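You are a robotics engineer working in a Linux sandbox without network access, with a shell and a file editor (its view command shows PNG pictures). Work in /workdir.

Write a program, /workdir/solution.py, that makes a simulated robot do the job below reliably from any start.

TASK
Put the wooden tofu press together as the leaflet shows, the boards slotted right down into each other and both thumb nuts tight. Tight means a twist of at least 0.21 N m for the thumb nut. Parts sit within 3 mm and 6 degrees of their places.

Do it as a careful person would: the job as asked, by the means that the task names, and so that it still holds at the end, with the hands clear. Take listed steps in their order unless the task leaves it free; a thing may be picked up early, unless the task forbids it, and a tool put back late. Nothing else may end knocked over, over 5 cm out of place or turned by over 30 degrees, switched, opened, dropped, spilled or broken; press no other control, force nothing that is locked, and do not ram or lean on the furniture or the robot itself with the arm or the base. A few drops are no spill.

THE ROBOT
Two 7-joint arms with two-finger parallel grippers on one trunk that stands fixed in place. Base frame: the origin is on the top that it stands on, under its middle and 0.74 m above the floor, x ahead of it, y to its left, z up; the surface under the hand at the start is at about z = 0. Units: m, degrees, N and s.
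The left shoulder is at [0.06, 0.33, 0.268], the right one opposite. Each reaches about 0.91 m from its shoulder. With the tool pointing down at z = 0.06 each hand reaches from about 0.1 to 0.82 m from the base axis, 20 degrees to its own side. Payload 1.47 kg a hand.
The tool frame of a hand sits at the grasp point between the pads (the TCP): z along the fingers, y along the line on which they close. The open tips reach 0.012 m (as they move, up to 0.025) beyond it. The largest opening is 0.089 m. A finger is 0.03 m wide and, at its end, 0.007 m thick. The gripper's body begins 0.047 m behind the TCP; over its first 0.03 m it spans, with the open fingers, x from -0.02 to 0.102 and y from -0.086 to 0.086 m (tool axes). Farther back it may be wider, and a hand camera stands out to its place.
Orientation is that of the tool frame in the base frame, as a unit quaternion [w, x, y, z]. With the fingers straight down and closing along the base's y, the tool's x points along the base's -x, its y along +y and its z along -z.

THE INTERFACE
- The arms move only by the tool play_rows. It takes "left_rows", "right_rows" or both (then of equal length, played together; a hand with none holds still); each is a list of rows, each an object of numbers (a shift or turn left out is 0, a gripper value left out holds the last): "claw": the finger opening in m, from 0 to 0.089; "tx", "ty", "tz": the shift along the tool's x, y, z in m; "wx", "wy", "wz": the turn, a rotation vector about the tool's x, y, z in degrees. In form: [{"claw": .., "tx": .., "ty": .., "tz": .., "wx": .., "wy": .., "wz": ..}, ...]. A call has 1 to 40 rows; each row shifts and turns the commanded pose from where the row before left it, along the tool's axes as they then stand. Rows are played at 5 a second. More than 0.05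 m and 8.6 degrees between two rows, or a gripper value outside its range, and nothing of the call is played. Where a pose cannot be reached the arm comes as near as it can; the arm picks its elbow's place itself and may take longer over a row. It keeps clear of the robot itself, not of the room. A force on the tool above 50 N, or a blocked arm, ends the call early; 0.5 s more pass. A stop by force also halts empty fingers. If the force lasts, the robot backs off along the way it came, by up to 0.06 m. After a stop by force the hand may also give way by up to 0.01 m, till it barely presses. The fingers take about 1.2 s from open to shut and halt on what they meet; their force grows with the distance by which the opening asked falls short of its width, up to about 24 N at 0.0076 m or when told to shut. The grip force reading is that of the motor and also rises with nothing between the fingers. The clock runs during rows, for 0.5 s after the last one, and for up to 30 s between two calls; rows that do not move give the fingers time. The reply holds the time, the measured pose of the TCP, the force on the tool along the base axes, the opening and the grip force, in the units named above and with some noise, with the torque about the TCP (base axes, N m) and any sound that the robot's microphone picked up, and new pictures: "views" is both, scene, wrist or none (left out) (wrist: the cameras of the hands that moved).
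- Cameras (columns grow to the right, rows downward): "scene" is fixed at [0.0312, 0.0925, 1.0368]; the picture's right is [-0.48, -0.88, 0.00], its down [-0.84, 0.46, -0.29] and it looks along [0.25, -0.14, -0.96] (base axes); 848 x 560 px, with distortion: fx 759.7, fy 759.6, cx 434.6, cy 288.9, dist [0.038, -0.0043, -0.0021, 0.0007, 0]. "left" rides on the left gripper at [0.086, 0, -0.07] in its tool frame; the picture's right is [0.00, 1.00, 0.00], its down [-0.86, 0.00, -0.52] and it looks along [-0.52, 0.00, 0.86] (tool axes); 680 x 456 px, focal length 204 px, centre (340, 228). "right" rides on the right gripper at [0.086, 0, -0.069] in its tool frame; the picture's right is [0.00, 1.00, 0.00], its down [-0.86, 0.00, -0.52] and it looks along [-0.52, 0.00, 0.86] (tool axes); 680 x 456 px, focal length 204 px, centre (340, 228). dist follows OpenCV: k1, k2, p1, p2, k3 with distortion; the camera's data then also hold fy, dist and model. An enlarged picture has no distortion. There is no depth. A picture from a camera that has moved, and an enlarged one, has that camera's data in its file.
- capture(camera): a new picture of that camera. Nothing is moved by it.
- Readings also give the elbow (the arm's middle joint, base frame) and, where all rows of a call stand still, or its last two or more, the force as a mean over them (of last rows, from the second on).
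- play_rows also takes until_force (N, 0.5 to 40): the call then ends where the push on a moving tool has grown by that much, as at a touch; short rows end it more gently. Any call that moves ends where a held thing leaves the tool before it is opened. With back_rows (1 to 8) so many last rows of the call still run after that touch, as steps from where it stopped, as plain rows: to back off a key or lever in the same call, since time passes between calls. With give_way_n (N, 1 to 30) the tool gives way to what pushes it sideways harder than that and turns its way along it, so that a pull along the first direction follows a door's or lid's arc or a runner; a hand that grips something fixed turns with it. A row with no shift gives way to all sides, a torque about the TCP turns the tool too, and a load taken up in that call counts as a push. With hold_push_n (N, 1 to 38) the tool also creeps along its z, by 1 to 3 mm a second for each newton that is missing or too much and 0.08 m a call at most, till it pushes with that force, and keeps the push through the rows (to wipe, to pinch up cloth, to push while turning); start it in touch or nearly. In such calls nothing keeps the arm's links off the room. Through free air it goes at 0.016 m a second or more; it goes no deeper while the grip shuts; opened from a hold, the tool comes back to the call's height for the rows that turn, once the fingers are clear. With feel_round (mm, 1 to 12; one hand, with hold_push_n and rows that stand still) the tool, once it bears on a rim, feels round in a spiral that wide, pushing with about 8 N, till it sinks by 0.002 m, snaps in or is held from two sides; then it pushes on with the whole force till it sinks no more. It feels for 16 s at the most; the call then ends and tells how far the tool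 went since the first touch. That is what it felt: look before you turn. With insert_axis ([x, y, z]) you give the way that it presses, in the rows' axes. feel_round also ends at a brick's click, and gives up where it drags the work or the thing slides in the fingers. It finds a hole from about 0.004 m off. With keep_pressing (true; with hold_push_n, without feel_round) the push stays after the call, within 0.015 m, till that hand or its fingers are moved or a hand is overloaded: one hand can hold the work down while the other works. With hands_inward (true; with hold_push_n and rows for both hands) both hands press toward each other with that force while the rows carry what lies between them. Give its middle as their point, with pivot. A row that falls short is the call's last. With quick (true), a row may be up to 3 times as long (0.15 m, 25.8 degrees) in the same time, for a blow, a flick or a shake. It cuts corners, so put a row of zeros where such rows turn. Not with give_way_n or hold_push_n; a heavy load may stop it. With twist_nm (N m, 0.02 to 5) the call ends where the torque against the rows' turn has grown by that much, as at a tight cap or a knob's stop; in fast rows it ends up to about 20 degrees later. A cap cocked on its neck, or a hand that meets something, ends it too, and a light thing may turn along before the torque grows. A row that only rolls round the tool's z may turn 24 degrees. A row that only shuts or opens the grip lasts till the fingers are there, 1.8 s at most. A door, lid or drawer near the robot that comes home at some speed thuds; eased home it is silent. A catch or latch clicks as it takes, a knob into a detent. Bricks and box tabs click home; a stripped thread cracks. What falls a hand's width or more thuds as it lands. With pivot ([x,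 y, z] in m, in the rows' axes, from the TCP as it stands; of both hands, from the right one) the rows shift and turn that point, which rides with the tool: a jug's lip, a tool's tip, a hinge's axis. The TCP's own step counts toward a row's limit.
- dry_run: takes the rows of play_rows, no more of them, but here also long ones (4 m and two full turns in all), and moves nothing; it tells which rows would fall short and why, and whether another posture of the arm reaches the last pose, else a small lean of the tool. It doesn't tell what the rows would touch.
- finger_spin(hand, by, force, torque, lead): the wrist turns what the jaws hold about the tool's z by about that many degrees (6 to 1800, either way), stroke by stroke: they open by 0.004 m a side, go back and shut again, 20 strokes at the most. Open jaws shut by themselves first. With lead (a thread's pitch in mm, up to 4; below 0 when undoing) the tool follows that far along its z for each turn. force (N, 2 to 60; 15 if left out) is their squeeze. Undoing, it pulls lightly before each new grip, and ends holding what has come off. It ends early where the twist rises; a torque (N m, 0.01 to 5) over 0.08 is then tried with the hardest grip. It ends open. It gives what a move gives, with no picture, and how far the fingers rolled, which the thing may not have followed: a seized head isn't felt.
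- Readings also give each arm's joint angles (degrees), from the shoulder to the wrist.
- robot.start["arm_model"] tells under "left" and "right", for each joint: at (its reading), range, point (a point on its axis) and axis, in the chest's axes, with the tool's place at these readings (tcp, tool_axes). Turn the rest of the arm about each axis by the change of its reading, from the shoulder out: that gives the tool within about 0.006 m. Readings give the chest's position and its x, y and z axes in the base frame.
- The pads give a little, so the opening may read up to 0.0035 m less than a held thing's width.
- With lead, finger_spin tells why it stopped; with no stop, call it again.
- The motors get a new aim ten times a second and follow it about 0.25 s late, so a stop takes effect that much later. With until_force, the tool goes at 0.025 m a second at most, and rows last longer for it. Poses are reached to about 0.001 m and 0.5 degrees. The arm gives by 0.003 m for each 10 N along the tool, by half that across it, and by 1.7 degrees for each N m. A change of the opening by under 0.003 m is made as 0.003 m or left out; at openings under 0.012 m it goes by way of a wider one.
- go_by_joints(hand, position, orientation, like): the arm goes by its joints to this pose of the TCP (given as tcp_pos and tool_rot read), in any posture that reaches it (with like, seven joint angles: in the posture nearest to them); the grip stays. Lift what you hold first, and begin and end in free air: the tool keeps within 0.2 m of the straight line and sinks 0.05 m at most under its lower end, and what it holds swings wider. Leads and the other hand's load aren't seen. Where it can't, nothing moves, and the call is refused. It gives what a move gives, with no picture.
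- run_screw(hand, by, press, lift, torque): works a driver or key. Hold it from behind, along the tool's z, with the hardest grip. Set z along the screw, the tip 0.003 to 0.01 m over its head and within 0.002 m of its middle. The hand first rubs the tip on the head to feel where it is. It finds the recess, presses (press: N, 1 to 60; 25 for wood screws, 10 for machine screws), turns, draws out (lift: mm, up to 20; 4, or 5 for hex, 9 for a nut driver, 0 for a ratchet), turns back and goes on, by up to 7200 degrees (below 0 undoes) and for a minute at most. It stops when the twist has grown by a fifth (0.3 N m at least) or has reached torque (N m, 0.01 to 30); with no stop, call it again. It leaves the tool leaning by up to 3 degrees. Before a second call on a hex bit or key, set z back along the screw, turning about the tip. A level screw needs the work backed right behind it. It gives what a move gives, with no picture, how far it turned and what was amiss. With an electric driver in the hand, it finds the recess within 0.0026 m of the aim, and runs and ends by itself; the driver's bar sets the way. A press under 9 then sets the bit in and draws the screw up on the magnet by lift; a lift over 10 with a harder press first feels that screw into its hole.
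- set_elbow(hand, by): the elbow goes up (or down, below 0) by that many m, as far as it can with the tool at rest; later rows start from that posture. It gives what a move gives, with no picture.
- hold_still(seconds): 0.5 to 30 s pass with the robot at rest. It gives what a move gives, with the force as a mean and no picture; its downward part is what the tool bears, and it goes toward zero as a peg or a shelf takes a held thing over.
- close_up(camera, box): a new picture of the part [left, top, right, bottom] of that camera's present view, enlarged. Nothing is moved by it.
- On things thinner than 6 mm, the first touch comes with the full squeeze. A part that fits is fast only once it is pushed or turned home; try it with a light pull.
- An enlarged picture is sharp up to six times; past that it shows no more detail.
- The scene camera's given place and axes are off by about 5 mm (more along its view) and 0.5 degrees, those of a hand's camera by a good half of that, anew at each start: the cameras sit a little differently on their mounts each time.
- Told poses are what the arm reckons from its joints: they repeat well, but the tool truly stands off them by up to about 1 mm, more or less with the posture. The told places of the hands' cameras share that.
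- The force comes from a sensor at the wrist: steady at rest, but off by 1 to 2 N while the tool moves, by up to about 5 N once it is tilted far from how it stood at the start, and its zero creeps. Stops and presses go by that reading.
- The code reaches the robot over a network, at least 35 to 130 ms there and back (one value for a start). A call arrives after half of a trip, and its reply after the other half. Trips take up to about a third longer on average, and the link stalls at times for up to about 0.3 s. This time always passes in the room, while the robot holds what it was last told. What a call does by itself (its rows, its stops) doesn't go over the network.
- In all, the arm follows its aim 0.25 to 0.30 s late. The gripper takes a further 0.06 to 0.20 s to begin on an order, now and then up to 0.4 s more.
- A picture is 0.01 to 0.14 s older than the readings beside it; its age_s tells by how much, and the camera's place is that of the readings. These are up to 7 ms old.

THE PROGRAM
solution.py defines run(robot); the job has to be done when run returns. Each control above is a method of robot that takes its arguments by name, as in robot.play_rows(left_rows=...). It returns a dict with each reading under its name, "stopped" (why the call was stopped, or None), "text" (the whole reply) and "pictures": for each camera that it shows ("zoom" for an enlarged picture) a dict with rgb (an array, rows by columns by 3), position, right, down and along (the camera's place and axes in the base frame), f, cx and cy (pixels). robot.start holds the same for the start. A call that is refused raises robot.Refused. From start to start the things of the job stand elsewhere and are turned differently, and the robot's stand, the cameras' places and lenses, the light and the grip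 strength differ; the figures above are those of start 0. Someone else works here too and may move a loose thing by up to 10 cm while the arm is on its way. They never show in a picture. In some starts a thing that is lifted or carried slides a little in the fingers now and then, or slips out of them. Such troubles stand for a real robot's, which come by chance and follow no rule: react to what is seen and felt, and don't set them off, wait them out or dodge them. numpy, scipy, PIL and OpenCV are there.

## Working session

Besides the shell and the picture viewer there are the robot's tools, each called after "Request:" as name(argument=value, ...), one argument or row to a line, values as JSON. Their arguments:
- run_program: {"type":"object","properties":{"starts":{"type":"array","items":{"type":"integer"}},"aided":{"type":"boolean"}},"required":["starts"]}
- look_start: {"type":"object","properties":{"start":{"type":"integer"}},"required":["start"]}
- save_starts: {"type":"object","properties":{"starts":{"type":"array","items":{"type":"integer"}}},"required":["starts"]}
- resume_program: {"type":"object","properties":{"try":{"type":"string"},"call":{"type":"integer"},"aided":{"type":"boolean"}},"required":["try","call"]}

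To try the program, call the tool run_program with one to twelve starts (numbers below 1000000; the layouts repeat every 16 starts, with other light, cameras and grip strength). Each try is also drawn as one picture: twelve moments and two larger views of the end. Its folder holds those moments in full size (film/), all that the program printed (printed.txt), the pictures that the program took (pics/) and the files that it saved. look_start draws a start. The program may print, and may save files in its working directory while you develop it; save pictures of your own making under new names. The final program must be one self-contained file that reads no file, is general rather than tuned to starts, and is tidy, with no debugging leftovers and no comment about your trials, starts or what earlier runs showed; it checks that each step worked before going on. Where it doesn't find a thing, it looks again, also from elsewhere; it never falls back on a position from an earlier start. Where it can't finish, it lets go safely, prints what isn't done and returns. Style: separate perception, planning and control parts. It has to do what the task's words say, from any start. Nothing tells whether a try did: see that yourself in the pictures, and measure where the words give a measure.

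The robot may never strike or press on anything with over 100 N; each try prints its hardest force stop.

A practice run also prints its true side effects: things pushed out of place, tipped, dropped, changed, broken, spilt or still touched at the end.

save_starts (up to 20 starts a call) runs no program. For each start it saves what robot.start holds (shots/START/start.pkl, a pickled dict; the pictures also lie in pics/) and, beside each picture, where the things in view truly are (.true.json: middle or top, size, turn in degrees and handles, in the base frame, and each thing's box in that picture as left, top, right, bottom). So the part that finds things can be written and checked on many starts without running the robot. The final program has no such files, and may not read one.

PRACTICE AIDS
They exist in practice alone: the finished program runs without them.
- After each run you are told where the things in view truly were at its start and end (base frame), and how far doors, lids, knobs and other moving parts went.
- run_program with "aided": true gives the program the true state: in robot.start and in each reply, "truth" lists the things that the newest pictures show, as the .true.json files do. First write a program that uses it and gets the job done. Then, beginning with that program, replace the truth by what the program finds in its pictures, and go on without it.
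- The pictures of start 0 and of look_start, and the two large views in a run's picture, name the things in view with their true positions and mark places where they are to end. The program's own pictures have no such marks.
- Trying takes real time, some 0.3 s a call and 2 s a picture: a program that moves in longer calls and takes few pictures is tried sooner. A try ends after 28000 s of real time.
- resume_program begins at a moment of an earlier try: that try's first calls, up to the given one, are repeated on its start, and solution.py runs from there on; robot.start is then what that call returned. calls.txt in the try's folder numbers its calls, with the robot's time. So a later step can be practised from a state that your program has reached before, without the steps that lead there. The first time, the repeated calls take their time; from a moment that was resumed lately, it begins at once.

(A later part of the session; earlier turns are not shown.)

Request:
run_program(
  starts=[73,78,74,89,94,90],
  aided=true,
)

```text
start 73: the program ran to its end; ended at 1873 s after 958 calls; force stops 0; side effects: none; picture: runs/042_start73/film.png
truly, at the start (base frame, m): tofu press base middle [0.269, -0.245, 0.067], turned -91.0 degrees; drain plate middle [0.207, -0.059, 0.006], turned -77.0 degrees; long side board middle [0.354, -0.398, 0.04], turned -176.0 degrees; short end board middle [0.251, -0.552, 0.035], turned 163.0 degrees; long side board middle [0.357, -0.44, 0.04], turned -176.0 degrees; short end board middle [0.239, -0.592, 0.035], turned 163.0 degrees; wooden plunger middle [0.445, 0.029, 0.029], turned 98.0 degrees; press bar middle [0.391, -0.169, 0.007], turned 101.0 degrees; rubber buffer middle [0.438, -0.321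, 0.008], turned -79.0 degrees; rubber buffer middle [0.328, -0.008, 0.008], turned -56.0 degrees; thumb nut middle [0.112, -0.252, 0.009], turned 168.0 degrees; thumb nut middle [0.116, -0.436, 0.009], turned 103.0 degrees; iron pot prong middle [0.345, 0.175, 0.044], turned -180.0 degrees; leaflet middle [0.58, -0.292, 0.133], turned -95.0 degrees; short board rack middle [0.245, -0.572, 0.01], turned -107.0 degrees; iron pot prong middle [0.345, 0.215, 0.044], turned -180.0 degrees
truly, at the end (base frame, m): tofu press base middle [0.271, -0.247, 0.067], turned -91.0 degrees; long side board middle [0.237, -0.246, 0.043], turned -91.0 degrees; short end board middle [0.272, -0.193, 0.048], turned 180.0 degrees; long side board middle [0.305, -0.247, 0.043], turned -91.0 degrees; short end board middle [0.27, -0.301, 0.048], turned 180.0 degrees; wooden plunger middle [0.272, -0.247, 0.064], turned 89.0 degrees; press bar middle [0.271, -0.247, 0.102], turned 89.0 degrees; rubber buffer middle [0.27, -0.335, 0.117], turned -62.0 degrees; rubber buffer middle [0.272, -0.16, 0.117], turned 168.0 degrees; thumb nut middle [0.269, -0.335, 0.134], turned 156.0 degrees; thumb nut middle [0.272, -0.159, 0.134], turned 179.0 degrees
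Setback: the long board is not between the fingers.
Setback: the long board is not between the fingers.
Setback: the thumb nut is not between the fingers.
Setback: there is no room to grip the thumb nut that way.
Setback: the thumb nut is out of reach.
Setback: the thumb nut is out of reach.
Setback: the thumb nut is not where it was.
Setback: the thumb nut is not where it was.
Setback: the thumb nut does not get tight.
Setback: the thumb nut does not get tight.
Setback: no thumb nut is in sight.
Not built in: thumb nut.

start 78: the program ran to its end; ended at 1095 s after 615 calls; force stops 0; side effects: none; picture: runs/042_start78/film.png
truly, at the start (base frame, m): tofu press base middle [0.255, -0.035, 0.067], turned -90.0 degrees; drain plate middle [0.113, 0.085, 0.006], turned -110.0 degrees; long side board middle [0.327, -0.207, 0.04], turned -172.0 degrees; short end board middle [0.338, -0.342, 0.035], turned -157.0 degrees; long side board middle [0.332, -0.249, 0.04], turned -172.0 degrees; short end board middle [0.354, -0.381, 0.035], turned -157.0 degrees; wooden plunger middle [0.406, 0.172, 0.029], turned -84.0 degrees; press bar middle [0.392, -0.005, 0.007], turned -108.0 degrees; rubber buffer middle [0.223, 0.2, 0.008], turned 175.0 degrees; rubber buffer middle [0.149, -0.022, 0.008], turned -129.0 degrees; thumb nut middle [0.132, -0.153, 0.009], turned -112.0 degrees; thumb nut middle [0.095, -0.249, 0.009], turned 70.0 degrees; leaflet middle [0.589, -0.016, 0.133], turned -98.0 degrees; long board rack middle [0.33, -0.228, 0.01], turned -82.0 degrees; short board rack middle [0.346, -0.362, 0.01], turned -67.0 degrees; iron pot prong middle [0.345, 0.375, 0.044], turned -180.0 degrees
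truly, at the end (base frame, m): tofu press base middle [0.255, -0.034, 0.067], turned -90.0 degrees; drain plate middle [0.256, -0.034, 0.029], turned -89.0 degrees; long side board middle [0.221, -0.034, 0.043], turned -89.0 degrees; short end board middle [0.255, 0.02, 0.048], turned 1.0 degrees; long side board middle [0.29, -0.034, 0.043], turned -89.0 degrees; short end board middle [0.256, -0.088, 0.048], turned -180.0 degrees; wooden plunger middle [0.257, -0.035, 0.064], turned -89.0 degrees; press bar middle [0.255, -0.033, 0.102], turned -89.0 degrees; rubber buffer middle [0.254, 0.054, 0.117], turned -101.0 degrees; rubber buffer middle [0.257, -0.122, 0.117], turned 114.0 degrees; thumb nut middle [0.256, -0.122, 0.134], turned -115.0 degrees; thumb nut middle [0.255, 0.054, 0.134], turned -89.0 degrees
The press is together.

start 74: the program ran to its end; ended at 1078 s after 610 calls; force stops 0; side effects: none; picture: runs/042_start74/film.png
truly, at the start (base frame, m): tofu press base middle [0.204, 0.132, 0.067], turned -89.0 degrees; drain plate middle [0.171, 0.312, 0.006], turned -104.0 degrees; long side board middle [0.361, -0.031, 0.04], turned 177.0 degrees; short end board middle [0.2, -0.199, 0.035], turned -174.0 degrees; long side board middle [0.359, -0.073, 0.04], turned 177.0 degrees; short end board middle [0.204, -0.241, 0.035], turned -174.0 degrees; wooden plunger middle [0.385, 0.302, 0.029], turned -178.0 degrees; press bar middle [0.359, 0.121, 0.007], turned 96.0 degrees; rubber buffer middle [0.182, 0.435, 0.008], turned 172.0 degrees; rubber buffer middle [0.24, 0.397, 0.008], turned -65.0 degrees; thumb nut middle [0.157, -0.02, 0.009], turned 109.0 degrees; thumb nut middle [0.107, -0.082, 0.009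], turned 98.0 degrees; iron pot prong middle [0.345, 0.525, 0.044], turned -180.0 degrees; iron pot prong middle [0.345, 0.565, 0.044], turned -180.0 degrees; iron pot prong middle [0.345, 0.605, 0.044], turned -180.0 degrees; leaflet middle [0.586, 0.06, 0.133], turned -85.0 degrees
truly, at the end (base frame, m): tofu press base middle [0.204, 0.132, 0.067], turned -89.0 degrees; long side board middle [0.17, 0.131, 0.043], turned -89.0 degrees; short end board middle [0.203, 0.186, 0.048], turned -179.0 degrees; long side board middle [0.238, 0.132, 0.043], turned -89.0 degrees; short end board middle [0.205, 0.077, 0.048], turned -179.0 degrees; wooden plunger middle [0.203, 0.129, 0.064], turned 91.0 degrees; press bar middle [0.204, 0.131, 0.102], turned 91.0 degrees; rubber buffer middle [0.182, 0.435, 0.008], turned 172.0 degrees; rubber buffer middle [0.205, 0.044, 0.117], turned -89.0 degrees; thumb nut middle [0.157, -0.02, 0.009], turned 109.0 degrees; thumb nut middle [0.107, -0.082, 0.009], turned 98.0 degrees
Setback: there is no room to grip the drain plate that way.
Setback: the right hand was stopped on its way.
While parking: the right arm finds no free way.
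While parking: the right arm finds no free way.
Setback: the right arm finds no free way.
Setback: the left hand was stopped on its way.
Setback: the left hand was stopped on its way.
Setback: the left hand was stopped on its way.
Setback: the left hand was stopped on its way.
Setback: the left hand was stopped on its way.
Setback: the left hand was stopped on its way.
Setback: the left hand was stopped on its way.
Not built in: buffer, thumb nut, thumb nut.

start 89: the program ran to its end; ended at 1242 s after 663 calls; force stops 0; side effects: none; picture: runs/042_start89/film.png
truly, at the start (base frame, m): tofu press base middle [0.269, -0.245, 0.067], turned -91.0 degrees; drain plate middle [0.207, -0.059, 0.006], turned -77.0 degrees; long side board middle [0.354, -0.398, 0.04], turned -176.0 degrees; short end board middle [0.251, -0.552, 0.035], turned 163.0 degrees; long side board middle [0.357, -0.44, 0.04], turned -176.0 degrees; short end board middle [0.239, -0.592, 0.035], turned 163.0 degrees; wooden plunger middle [0.445, 0.029, 0.029], turned 98.0 degrees; press bar middle [0.391, -0.169, 0.007], turned 101.0 degrees; rubber buffer middle [0.438, -0.321, 0.008], turned -79.0 degrees; rubber buffer middle [0.328, -0.008, 0.008], turned -56.0 degrees; thumb nut middle [0.112, -0.252, 0.009], turned 168.0 degrees; iron pot prong middle [0.345, 0.175, 0.044], turned -180.0 degrees; long board rack middle [0.356, -0.419, 0.01], turned -86.0 degrees; leaflet middle [0.58, -0.292, 0.133], turned -95.0 degrees; iron pot prong middle [0.345, 0.215, 0.044], turned -180.0 degrees; iron pot prong middle [0.345, 0.255, 0.044], turned -180.0 degrees
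truly, at the end (base frame, m): tofu press base middle [0.271, -0.244, 0.067], turned -91.0 degrees; long side board middle [0.237, -0.244, 0.043], turned -91.0 degrees; short end board middle [0.272, -0.19, 0.048], turned 179.0 degrees; long side board middle [0.306, -0.244, 0.043], turned 89.0 degrees; short end board middle [0.271, -0.298, 0.048], turned 180.0 degrees; wooden plunger middle [0.273, -0.245, 0.064], turned 89.0 degrees; press bar middle [0.272, -0.243, 0.102], turned 89.0 degrees; rubber buffer middle [0.271, -0.332, 0.117], turned 13.0 degrees; rubber buffer middle [0.273, -0.156, 0.117], turned 104.0 degrees; thumb nut middle [0.272, -0.156, 0.134], turned 108.0 degrees; thumb nut middle [0.27, -0.332, 0.134], turned -163.0 degrees
Setback: the press bar does not come free.
The press is together.

start 94: the program ran to its end; ended at 1123 s after 632 calls; force stops 0; side effects: none; picture: runs/042_start94/film.png
truly, at the start (base frame, m): tofu press base middle [0.255, -0.035, 0.067], turned -90.0 degrees; drain plate middle [0.113, 0.085, 0.006], turned -110.0 degrees; long side board middle [0.327, -0.207, 0.04], turned -172.0 degrees; short end board middle [0.338, -0.342, 0.035], turned -157.0 degrees; long side board middle [0.332, -0.249, 0.04], turned -172.0 degrees; short end board middle [0.354, -0.381, 0.035], turned -157.0 degrees; wooden plunger middle [0.406, 0.172, 0.029], turned -84.0 degrees; press bar middle [0.392, -0.005, 0.007], turned -108.0 degrees; rubber buffer middle [0.223, 0.2, 0.008], turned 175.0 degrees; rubber buffer middle [0.149, -0.022, 0.008], turned -129.0 degrees; thumb nut middle [0.132, -0.153, 0.009], turned -112.0 degrees; long board rack middle [0.33, -0.228, 0.01], turned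 -82.0 degrees; short board rack middle [0.346, -0.362, 0.01], turned -67.0 degrees; leaflet middle [0.589, -0.016, 0.133], turned -98.0 degrees; iron pot prong middle [0.345, 0.375, 0.044], turned -180.0 degrees
truly, at the end (base frame, m): tofu press base middle [0.255, -0.033, 0.067], turned -90.0 degrees; long side board middle [0.289, -0.033, 0.043], turned 90.0 degrees; short end board middle [0.255, 0.021, 0.048], turned 0.0 degrees; long side board middle [0.221, -0.033, 0.043], turned -90.0 degrees; short end board middle [0.256, -0.087, 0.048], turned -180.0 degrees; wooden plunger middle [0.256, -0.035, 0.064], turned -90.0 degrees; press bar middle [0.255, -0.033, 0.102], turned -90.0 degrees; rubber buffer middle [0.254, 0.055, 0.117], turned -135.0 degrees; rubber buffer middle [0.256, -0.121, 0.117], turned 96.0 degrees; thumb nut middle [0.255, -0.121, 0.134], turned -61.0 degrees; thumb nut middle [0.255, 0.055, 0.134], turned 152.0 degrees
Setback: the buffer is not between the fingers.
Setback: the thumb nut is not between the fingers.
The press is together.

start 90: the program ran to its end; ended at 875 s after 500 calls; force stops 0; side effects: none; picture: runs/042_start90/film.png
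truly, at the start (base frame, m): tofu press base middle [0.204, 0.132, 0.067], turned -89.0 degrees; drain plate middle [0.171, 0.312, 0.006], turned -104.0 degrees; long side board middle [0.361, -0.031, 0.04], turned 177.0 degrees; short end board middle [0.2, -0.199, 0.035], turned -174.0 degrees; long side board middle [0.359, -0.073, 0.04], turned 177.0 degrees; short end board middle [0.204, -0.241, 0.035], turned -174.0 degrees; wooden plunger middle [0.385, 0.302, 0.029], turned -178.0 degrees; press bar middle [0.359, 0.121, 0.007], turned 96.0 degrees; rubber buffer middle [0.24, 0.397, 0.008], turned -65.0 degrees; thumb nut middle [0.157, -0.02, 0.009], turned 109.0 degrees; thumb nut middle [0.107, -0.082, 0.009], turned 98.0 degrees; iron pot prong middle [0.345, 0.525, 0.044], turned -180.0 degrees; iron pot prong middle [0.345, 0.565, 0.044], turned -180.0 degrees; leaflet middle [0.586, 0.06, 0.133], turned -85.0 degrees; iron pot prong middle [0.345, 0.605, 0.044], turned -180.0 degrees; long board rack middle [0.36, -0.052, 0.01], turned -93.0 degrees
truly, at the end (base frame, m): tofu press base middle [0.204, 0.132, 0.067], turned -89.0 degrees; long side board middle [0.17, 0.131, 0.043], turned -89.0 degrees; short end board middle [0.203, 0.185, 0.048], turned -179.0 degrees; long side board middle [0.238, 0.132, 0.043], turned -89.0 degrees; short end board middle [0.204, 0.078, 0.048], turned -179.0 degrees; wooden plunger middle [0.203, 0.13, 0.064], turned 91.0 degrees; press bar middle [0.203, 0.131, 0.102], turned 91.0 degrees; rubber buffer middle [0.182, 0.435, 0.008], turned 172.0 degrees; rubber buffer middle [0.205, 0.044, 0.117], turned -111.0 degrees; thumb nut middle [0.157, -0.02, 0.009], turned 109.0 degrees; thumb nut middle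 [0.107, -0.082, 0.009], turned 98.0 degrees
Setback: there is no room to grip the drain plate that way.
Setback: the left hand was stopped on its way.
While parking: the left arm finds no free way.
While parking: the left arm finds no free way.
Setback: the left hand was stopped on its way.
Setback: the left hand was stopped on its way.
Setback: the left hand was stopped on its way.
Setback: the left hand was stopped on its way.
Setback: the left hand was stopped on its way.
Setback: the left hand was stopped on its way.
Not built in: buffer, thumb nut, thumb nut.
```

```bash
cd /workdir; f(){ grep -v "lined\|lowered\|SLOW\|see#.* held\|see#.* base\|stop .* row" runs/042_start$1/log.txt | cut -c1-$3 | tail -$2; }; f 90 34 300; echo;  f 74 200 260 | grep -B7 -A12 "right hand was stopped"; f 74 200 260 | head -12
```

```text
 352  643.2   SHORT left [ 11.58   0.26 -63.29  -0.04   0.11  -0.  ] [  16.  -84.  -52.  167.  -44.   99. -129.] ["left hand out of reach, approached as far as the arm can: row 9 (row 9: the arm would meet the robot's body; short by 0.005 m and 0.0 degrees)", "left joints allow a turn about the tool
 371  651.7 SURVEY#147 True [('base', 201.0, 132.0, 91), ('buffer', 179.0, 435.0, 0), ('thumb n', 104.0, -83.0, 6), ('thumb n', 154.0, -20.0, 13), ('leaflet', 586.0, 59.0, -85), ('long ra', 358.0, -52.0, 177), ('short r', 200.0, -220.0, 6)]
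 372  669.4 == TAKE buffer left cost 4.8 [179.01 435.11   0.  ] grasp [-1.71 10.  ]
 379  681.9   see#148 loose s0.92 w0.89 n196 [ 1.21 -2.05  0.08  0.    0.    0.  ] ERR [-0.8  0.1 -0.4]
 380  684.9   SHORT left [ 0.54  0.39 13.62 -0.14  0.13  0.09] [  12.  -80.  -73.  174.  -64.   88. -129.] ["left hand out of reach, approached as far as the arm can: row 11 (row 11: the arm would meet the robot's body; short by 0.003 m and 0.0 degrees)", "left joints allow a turn about the tool's z
 380  684.9 >>> Setback: the left hand was stopped on its way.
 381  687.4   SHORT left [ 11.2   -0.29 -64.36   0.     0.     0.  ] [  16.  -84.  -52.  167.  -44.   99. -128.] ["left hand out of reach, approached as far as the arm can: row 9 (row 9: the arm would meet the robot's body; short by 0.006 m and 0.0 degrees)", "left joints allow a turn about the tool
 400  695.9 SURVEY#149 True [('base', 201.0, 133.0, 91), ('buffer', 179.0, 436.0, 0), ('thumb n', 105.0, -83.0, 7), ('thumb n', 154.0, -20.0, 18), ('leaflet', 586.0, 58.0, -85), ('long ra', 358.0, -51.0, 177), ('short r', 201.0, -220.0, 6)]
 401  713.5 == TAKE buffer left cost 6.1 [179.02 436.26  -0.01] grasp [-1.71 10.  ]
 408  726.0   see#150 loose s0.93 w0.89 n196 [ 0.22 -3.02  0.12  0.    0.    0.  ] ERR [-1.  -0.  -0.4]
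 409  729.2   SHORT left [ 0.72  0.17 14.86  0.08 -0.14  0.21] [  12.  -80.  -72.  174.  -64.   88. -129.] ["left hand out of reach, approached as far as the arm can: row 12 (row 12: the arm would meet the robot's body; short by 0.004 m and 0.0 degrees)", "left joints allow a turn about the tool's z
 409  729.2 >>> Setback: the left hand was stopped on its way.
 410  731.7   SHORT left [ 11.28  -0.44 -65.41  -0.19   0.17  -0.02] [  16.  -84.  -52.  167.  -44.   98. -128.] ["left hand out of reach, approached as far as the arm can: row 9 (row 9: the arm would meet the robot's body; short by 0.007 m and 0.0 degrees)", "left joints allow a turn about the tool
 428  738.9 SURVEY#151 True [('base', 201.0, 132.0, 91), ('buffer', 179.0, 436.0, 0), ('thumb n', 105.0, -83.0, 7), ('thumb n', 154.0, -19.0, 10), ('leaflet', 587.0, 58.0, -85), ('long ra', 358.0, -51.0, 177), ('short r', 200.0, -221.0, 6)]
 428  738.9 == TAKE buffer left cost 7.0 [178.67 436.17  -0.  ] grasp [-1.71 10.  ]
 435  767.8   see#152 loose s0.92 w0.90 n194 [ 0.84 -3.21  0.17  0.    0.    0.  ] ERR [-0.7 -0.  -0.3]
 436  771.0   SHORT left [ 0.82 -0.3  13.37 -0.02  0.18 -0.05] [  12.  -80.  -73.  174.  -64.   88. -130.] ["left hand out of reach, approached as far as the arm can: row 12 (row 12: the arm would meet the robot's body; short by 0.004 m and 0.0 degrees)", "left joints allow a turn about the tool's z
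 436  771.0 >>> Setback: the left hand was stopped on its way.
 437  773.6   SHORT left [ 10.57  -0.18 -65.23   0.     0.     0.  ] [  16.  -84.  -52.  167.  -44.   99. -129.] ["left hand out of reach, approached as far as the arm can: row 9 (row 9: the arm would meet the robot's body; short by 0.006 m and 0.0 degrees)", "left joints allow a turn about the tool
 456  783.1 SURVEY#153 True [('base', 201.0, 132.0, 91), ('buffer', 179.0, 435.0, 0), ('thumb n', 105.0, -83.0, 5), ('thumb n', 154.0, -20.0, 15), ('leaflet', 586.0, 59.0, -85), ('long ra', 358.0, -52.0, 177), ('short r', 200.0, -220.0, 6)]
 457  801.7 == TAKE buffer left cost 7.8 [179.02 435.09   0.  ] grasp [-1.71 10.  ]
 464  814.4   see#154 loose s0.92 w0.88 n196 [ 1.12 -1.93  0.24  0.    0.    0.  ] ERR [-0.9  0.2 -0.3]
 465  817.7   SHORT left [ 0.    0.33 13.68 -0.05 -0.08 -0.01] [  12.  -80.  -73.  174.  -64.   89. -129.] ["left hand out of reach, approached as far as the arm can: row 12 (row 12: the arm would meet the robot's body; short by 0.004 m and 0.0 degrees)", "left joints allow a turn about the tool's z
 465  817.7 >>> Setback: the left hand was stopped on its way.
 466  820.1   SHORT left [ 11.48  -0.03 -64.82  -0.04   0.11  -0.  ] [  17.  -85.  -52.  167.  -44.   99. -128.] ["left hand out of reach, approached as far as the arm can: row 9 (row 9: the arm would meet the robot's body; short by 0.006 m and 0.0 degrees)", "left joints allow a turn about the tool
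 486  830.4 SURVEY#155 True [('base', 201.0, 133.0, 91), ('buffer', 179.0, 437.0, 0), ('thumb n', 105.0, -82.0, 8), ('thumb n', 154.0, -19.0, 17), ('leaflet', 585.0, 59.0, -85), ('long ra', 358.0, -51.0, 177), ('short r', 200.0, -220.0, 6)]
 487  849.0 == TAKE buffer left cost 9.2 [178.93 436.52  -0.01] grasp [-1.71 10.  ]
 494  862.0   see#156 loose s0.95 w0.92 n200 [ 0.15 -3.24  0.05  0.    0.    0.  ] ERR [-1.   0.  -0.5]
 495  865.3   SHORT left [-0.43  0.4  15.83 -0.14  0.13  0.09] [  12.  -81.  -72.  174.  -63.   89. -129.] ["left hand out of reach, approached as far as the arm can: row 12 (row 12: the arm would meet the robot's body; short by 0.005 m and 0.0 degrees)", "left joints allow a turn about the tool's z
 495  865.3 >>> Setback: the left hand was stopped on its way.
 496  867.7   SHORT left [ 11.34  -0.44 -64.33   0.01  -0.    -0.11] [  16.  -85.  -52.  167.  -44.   99. -128.] ["left hand out of reach, approached as far as the arm can: row 9 (row 9: the arm would meet the robot's body; short by 0.007 m and 0.0 degrees)", "left joints allow a turn about the tool
 500  875.0 peak MB 459
 500  875.0 >>> Not built in: buffer, thumb nut, thumb nut.
 500  875.0 real 1019 s

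  25   15.7 == TAKE drain plate left cost 2.3 [171.76 312.68  -0.  ] grasp [ 33.79 -30.  ]
  32   59.6   see#2 loose s0.96 w0.96 n182 [ 0.86 -0.54 -0.11  0.    0.    0.01] ERR [ 0.   0.  -0.1]
  33   62.8 >>> Setback: there is no room to grip the drain plate that way.
  37   98.7 == SLIDE drain plate right [171.03 311.97  -0.11] [70.  0.  0.] cost 1.8
  42  110.8   see#3 loose s0.97 w0.93 n199 [-0.32 -0.43  0.45  0.    0.    0.04] ERR [-0.3 -0.4  0.3]
  47  128.8 == TAKE drain plate right cost 1.7 [239.29 314.68   0.34] grasp [30.  0.]
  52  143.2   see#4 loose s1.00 w1.00 n189 [-0.71 -0.03 -0.08  0.    0.   -1.27] ERR [-0.2 -0.6  0.3]
  54  148.7 >>> Setback: the right hand was stopped on its way.
  56  154.3 >>> While parking: the right arm finds no free way.
  56  154.3 >>> While parking: the right arm finds no free way.
  70  154.3 SURVEY#5 True [('base', 204.0, 131.0, 91), ('long bo', 362.0, -32.0, 177), ('long bo', 359.0, -74.0, 177), ('short b', 205.0, -242.0, 6), ('short b', 200.0, -200.0, 6), ('plunger', 385.0, 301.0, 2), ('press b', 359.0, 120.0, 96), ('drain p', 194.0,
  70  154.3 >>> Setback: the right arm finds no free way.
  88  195.0 SURVEY#6 True [('base', 203.0, 133.0, 91), ('long bo', 362.0, -31.0, 177), ('long bo', 359.0, -73.0, 177), ('short b', 205.0, -241.0, 6), ('short b', 201.0, -200.0, 6), ('plunger', 384.0, 304.0, 3), ('press b', 358.0, 123.0, 96), ('drain p', 194.0,
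  89  228.4 == TAKE drain plate left cost 3.3 [193.62 308.74   0.06] grasp [-33.79  30.  ]
  96  241.0   see#7 loose s1.00 w1.00 n156 [-1.42 -0.05 -0.04  0.    0.   -0.08] ERR [0.2 0.7 0. ]
  99  246.4   see#8 loose s1.00 w1.00 n156 [ 0.06 -0.31  0.1   0.    0.   -0.02] ERR [0.2 0.4 0.1]
 101  249.3   gripped 57.1 27.4 [0.17 0.   0.3  0.   0.02 0.  ]
 104  253.8 == SET DOWN drain plate [ 375. -225.    0.]
 114  291.0 == TAKE drain plate right cost 1.1 [ 375. -225.    0.] grasp [30.54 -5.  ]
 120  301.8   see#13 loose s0.99 w0.99 n188 [ 0.23 -0.32 -0.02  0.    0.    0.06] ERR [ 0.2 -0.3 -0. ]
   1    0.0 cal left 0.98 [ 0.37 -2.56  2.94  0.2  -0.09 -0.19]
   3    1.5 cal right 0.98 [ 1.82 -1.79 -0.42  0.23  0.07 -0.03]
   9   12.0   swing failed right [ 25.  -1. -10.  57.   1. 118. -45.] [[ 80.  -5. -80.  45.   0. 130.   0.]]
  25   15.7 SURVEY#1 True [('base', 204.0, 132.0, 91), ('long bo', 362.0, -30.0, 177), ('long bo', 360.0, -72.0, 177), ('short b', 206.0, -241.0, 6), ('short b', 201.0, -200.0, 6), ('plunger', 386.0, 303.0, 3), ('press b', 359.0, 121.0, 96), ('drain p', 172.0,
  25   15.7 == TAKE drain plate left cost 2.3 [171.76 312.68  -0.  ] grasp [ 33.79 -30.  ]
  32   59.6   see#2 loose s0.96 w0.96 n182 [ 0.86 -0.54 -0.11  0.    0.    0.01] ERR [ 0.   0.  -0.1]
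  33   62.8 >>> Setback: there is no room to grip the drain plate that way.
  37   98.7 == SLIDE drain plate right [171.03 311.97  -0.11] [70.  0.  0.] cost 1.8
  42  110.8   see#3 loose s0.97 w0.93 n199 [-0.32 -0.43  0.45  0.    0.    0.04] ERR [-0.3 -0.4  0.3]
  47  128.8 == TAKE drain plate right cost 1.7 [239.29 314.68   0.34] grasp [30.  0.]
  52  143.2   see#4 loose s1.00 w1.00 n189 [-0.71 -0.03 -0.08  0.    0.   -1.27] ERR [-0.2 -0.6  0.3]
  54  148.7 >>> Setback: the right hand was stopped on its way.
```

```bash
cd /workdir; f(){ grep -v "lined\|lowered\|see#.* held\|see#.* base\|stop .* row" runs/042_start$1/log.txt | cut -c1-$3 | tail -$2; }; f 73 62 250; f 89 200 200 | grep -B8 -A8 "come free"; grep -B3 "come free" runs/042_start89/log.txt
```

```text
 395  668.8   see#148 loose s0.92 w0.86 n196 [ 5.48 -3.98  0.35  0.    0.    0.  ] ERR [-0.1 -0.4 -0.1]
 398  674.2   see#149 loose s0.96 w0.95 n195 [-0.18 -0.02  0.05  0.    0.    0.  ] ERR [-0.3 -0.4 -0.1]
 400  676.3   gripped 21.3 1.6 [-0.3   0.   -0.14  0.    0.06  0.  ]
 403  680.5 -- FIT buffer
 420  700.3   see#163 seated s0.86 w0.85 n228 [-0.24 -0.04  0.09 -0.09  0.06  0.  ] ERR [-0.3 -0.1  0.2]
 421  702.1 == TAKE thumb nut right cost 0.9 [ 114.97 -443.69    0.  ] grasp [  5.38 -30.  ]
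 427  743.3   see#164 loose s0.76 w0.69 n169 [ 7.15 -1.97  0.38  0.    0.    1.17] ERR [-0.1  0.8 -0.1]
 430  749.0   see#165 loose s0.75 w0.61 n175 [-0.41 -0.5   0.    0.    0.   -0.44] ERR [-0.5  0.3 -0.1]
 432  751.5   gripped 31.9 28.0 [-0.46  0.    0.15  0.    0.21  0.  ]
 435  755.7 == SET DOWN thumb nut [ 400. -300.    0.]
 442  777.3 == TAKE thumb nut right cost 0.2 [ 400. -300.    0.] grasp [0. 0.]
 446  814.5   see#170 loose s0.85 w0.79 n210 [-0.05 -0.28 -0.05  0.    0.    0.19] ERR [ 0.7  0.4 -0.5]
 449  820.0   see#171 loose s0.82 w0.74 n187 [-0.16 -0.33  0.39  0.    0.    0.15] ERR [ 0.6  0.  -0.2]
 452  824.1   gripped 30.8 28.4 [-0.02  0.    0.15  0.   -0.4   0.  ]
 454  828.3   HEARD thud
 454  828.3 >>> Setback: the thumb nut is not between the fingers.
 470  831.9 SURVEY#172 True [('base', 268.0, -249.0, 90), ('thumb n', 110.0, -257.0, -10), ('thumb n', 208.0, 628.0, 0), ('leaflet', 578.0, -295.0, -95), ('long ra', 355.0, -425.0, 6), ('short r', 245.0, -578.0, 163)]
 470  831.9 == TAKE thumb nut right cost 0.8 [ 109.75 -257.48    0.  ] grasp [  9.69 -40.  ]
 475  873.8   see#173 loose s0.78 w0.73 n178 [-5.32  1.64  0.32  0.    0.   -2.66] ERR [ 0.4  0.4 -0.2]
 476  877.3 >>> Setback: there is no room to grip the thumb nut that way.
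 478  911.0 == TAKE thumb nut left cost 2.2 [ 112.26 -252.51    0.32] grasp [ 13.41 -20.  ]
 484  922.9   see#174 loose s0.84 w0.79 n190 [-0.16 -0.03 -0.16  0.    0.    0.13] ERR [ 0.3  0.3 -0.3]
 487  928.4   see#175 loose s0.76 w0.64 n172 [ 0.2  -0.37  0.18  0.    0.    0.49] ERR [ 0.5 -0.  -0.2]
 489  930.9   gripped 31.9 27.9 [ 0.16  0.   -0.27  0.   -0.    0.  ]
 492  935.3 == SET DOWN thumb nut [225. -50.   0.]
 501  965.0 == TAKE thumb nut right cost 0.2 [225. -50.   0.] grasp [0. 0.]
 506  974.5   see#180 loose s0.78 w0.74 n193 [0.37 1.19 0.03 0.   0.   0.52] ERR [ 0.1  0.2 -0.5]
 509  980.0   see#181 loose s0.83 w0.78 n190 [-0.26 -0.6   0.23  0.    0.   -0.66] ERR [-0.1 -0.4 -0.2]
 511  982.5   gripped 31.9 28.3 [ 0.31  0.    0.66  0.   -0.1   0.  ]
 514  986.7 -- FIT thumb nut
 602 1139.2   SLOW after 23 borne 0.320 rest -0.000 tw 12 10 13 12 19 19 17 14 12 8 11 19 26 22 31 37 38 | op 16 16 16 16 16 19 19 16 16 16 11 8 8 8 8 8 11 | Fz 4.4
 606 1142.6   see#195 seated s0.78 w0.74 n347 [ -0.5   -0.58  -0.75   0.32  -0.16 -39.71] ERR [ 0.3  0.4 -0.6]
 607 1144.4 >>> Setback: the thumb nut is out of reach.
 623 1154.2 SURVEY#196 True [('base', 269.0, -251.0, 90), ('thumb n', 209.0, 628.0, -1), ('leaflet', 579.0, -294.0, -95), ('long ra', 356.0, -425.0, 6), ('short r', 246.0, -579.0, 163)]
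 623 1154.2 >>> Setback: the thumb nut is out of reach.
 639 1188.0 SURVEY#197 True [('base', 269.0, -251.0, 90), ('thumb n', 377.0, -303.0, 10), ('leaflet', 580.0, -295.0, -95), ('long ra', 356.0, -425.0, 5), ('short r', 246.0, -578.0, 163)]
 640 1220.3 == TAKE thumb nut right cost 0.0 [ 376.74 -303.03    0.  ] grasp [0. 0.]
 645 1229.9   see#198 loose s0.35 w0.29 n86 [ 0.02 -3.5   0.    0.    0.    4.6 ] ERR [-2.6  1.  -0.5]
 645 1229.9 >>> Setback: the thumb nut is not where it was.
 663 1238.1 SURVEY#199 True [('base', 269.0, -251.0, 90), ('thumb n', 377.0, -302.0, 96, 'z-3 t1', 'ERR [-4.3  0.7 -3.5]'), ('leaflet', 578.0, -293.0, -95), ('long ra', 356.0, -424.0, 6), ('short r', 245.0, -578.0, 163)]
 664 1270.5 == TAKE thumb nut right cost 0.0 [ 376.65 -302.23   -3.05] grasp [0. 0.]
 669 1279.7   see#200 loose s0.55 w0.52 n136 [-0.91 -3.95 -0.6  -0.05  0.09  6.39] ERR [-0.1  0.4 -4.1]
 672 1285.2   see#201 loose s0.44 w0.40 n104 [-0.2  -0.41 -0.53 -0.    0.01 -0.73] ERR [-0.3 -0.  -4.6]
 672 1285.2 >>> Setback: the thumb nut is not where it was.
 689 1293.5 SURVEY#202 True [('base', 269.0, -252.0, 90), ('thumb n', 377.0, -303.0, -32), ('leaflet', 579.0, -295.0, -95), ('long ra', 356.0, -426.0, 6), ('short r', 245.0, -579.0, 163)]
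 689 1293.5 == TAKE thumb nut right cost 3.0 [ 377.06 -303.29   -3.84] grasp [0. 0.]
 694 1334.2   see#203 loose s0.75 w0.70 n186 [ 2.85 -3.89 -0.77  0.05  0.07  0.59] ERR [ 0.   0.6 -5.1]
 697 1339.9   see#204 loose s0.67 w0.62 n157 [-0.06 -0.51 -0.26  0.01  0.01 -1.41] ERR [-0.   0.1 -5.4]
 699 1342.4   gripped 31.9 28.0 [ 0.29  0.   -0.24  0.   -0.07  0.  ]
 702 1346.9 -- FIT thumb nut
 814 1579.5 >>> Setback: the thumb nut does not get tight.
 832 1586.5 SURVEY#217 True [('base', 270.0, -253.0, 89), ('thumb n', 269.0, -164.0, 90, 'z118 t5', 'ERR [-5.2  1.7 -7.5]'), ('leaflet', 580.0, -295.0, -95), ('long ra', 356.0, -426.0, 5), ('short r', 246.0, -579.0, 163)]
 833 1615.1 == TAKE OVER thumb nut [ 269.   -164.48  118.29]
 838 1620.3   see#218 loose s0.70 w0.67 n162 [ 3.57 -3.62  0.85  0.    0.   -0.79] ERR [ 0.2  0.9 -6.4]
 841 1626.0   see#219 loose s0.69 w0.62 n141 [ 0.1  -0.4   0.4   0.    0.    0.26] ERR [ 0.3  0.5 -6. ]
 843 1628.4   gripped 30.8 27.8 [-0.05  0.    0.25  0.    0.    0.  ]
 938 1836.8 >>> Setback: the thumb nut does not get tight.
 956 1843.9 SURVEY#223 True [('base', 271.0, -253.0, 90), ('leaflet', 580.0, -297.0, -94), ('long ra', 357.0, -426.0, 6), ('short r', 246.0, -580.0, 163)]
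 956 1843.9 >>> Setback: no thumb nut is in sight.
 958 1873.5 peak MB 501
 958 1873.5 >>> Not built in: thumb nut.
 958 1873.5 real 2148 s
 237  397.4   see#95 loose s0.87 w0.83 n180 [ 0.53 -0.23  0.39  0.    0.   -0.13] ERR [ 0.9 -0.4 -0.6]
 239  399.8   gripped 21.9 27.6 [0.53 0.   0.59 0.   0.01 0.  ]
 242  404.0 -- FIT plunger
 268  445.2   see#109 seated s0.96 w0.83 n292 [-0.61 -0.64 -0.4   0.1   0.31 -0.07] ERR [ 0.5  0.3 -0.6]
 271  456.1 == TAKE press bar right cost 0.5 [ 391.5  -171.61    0.02] grasp [20.  0.]
 276  466.1   see#110 loose s0.97 w0.88 n213 [-2.97 -0.14 -0.    0.    0.    0.18] ERR [-0.3 -0.1  0. ]
 279  471.4   see#111 loose s0.93 w0.83 n215 [ 0.39  0.1  -0.26  0.    0.   -0.02] ERR [ 0.1 -0.  -0.2]
 281  473.9   gripped 28.1 28.4 [ 0.77  0.   -0.38  0.    0.25  0.  ]
 283  477.0 >>> Setback: the press bar does not come free.
 300  484.9 SURVEY#112 True [('base', 270.0, -247.0, 89), ('press b', 392.0, -171.0, 101), ('buffer', 329.0, -10.0, 0), ('buffer', 438.0, -323.0, 0), ('thumb n', 116.0, -438.0, 13), ('thumb n', 113.0,
 300  484.9 == TAKE press bar right cost 0.6 [ 392.3  -170.86    0.  ] grasp [  6.68 -10.  ]
 305  525.5   see#113 loose s0.97 w0.92 n235 [-2.5  -0.17 -0.16  0.    0.    0.15] ERR [-0.6 -0.2 -0.2]
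 308  530.6   see#114 loose s0.93 w0.81 n225 [-0.11  0.08  0.06  0.    0.   -0.01] ERR [-0.7 -0.1 -0.1]
 310  533.0   gripped 28.1 27.9 [-0.31  0.   -0.44  0.   -0.02  0.  ]
 313  537.0 -- FIT press bar
 335  568.2   see#128 seated s0.97 w0.97 n360 [-0.06  0.45 -1.6  -0.05 -0.24  0.09] ERR [ 0.9 -0.3 -0.5]
 336  569.9 == TAKE buffer right cost 0.4 [ 437.93 -323.22   -0.  ] grasp [0. 0.]
 279  471.4   see#111 loose s0.93 w0.83 n215 [ 0.39  0.1  -0.26  0.    0.   -0.02] ERR [ 0.1 -0.  -0.2]
 281  473.9   gripped 28.1 28.4 [ 0.77  0.   -0.38  0.    0.25  0.  ]
 282  475.4   stop right row 5: the held thing left the tool F [-1.1 -0.7 -0.6] op 0.0 z 42.4
 283  477.0 >>> Setback: the press bar does not come free.
```

```bash
cd /workdir; ls; wc -l src/*; ls runs | tail -20
```

```text
dev
mont.py
pics
runs
shots
solution.py
src
src_v1
src_v2
src_v3
start0
    21 src/00_head.py
    98 src/10_geometry.py
   156 src/20_shape.py
    26 src/21_room.py
   231 src/22_kit.py
   105 src/24_gripper.py
    76 src/30_view.py
   127 src/32_fit.py
   132 src/34_find.py
   127 src/36_stray.py
   214 src/38_world.py
    87 src/40_arm.py
    18 src/42_room.py
   387 src/44_plan.py
    60 src/46_choose.py
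   200 src/50_hand.py
    63 src/52_crew.py
   327 src/54_handle.py
   103 src/60_job.py
  2558 total
036_start43
036_start44
036_start45
036_start47
037_start69
037_start72
037_start73
037_start74
037_start78
037_start79
038_start78
039_start78
040_start78
041_start78
042_start73
042_start74
042_start78
042_start89
042_start90
042_start94
```

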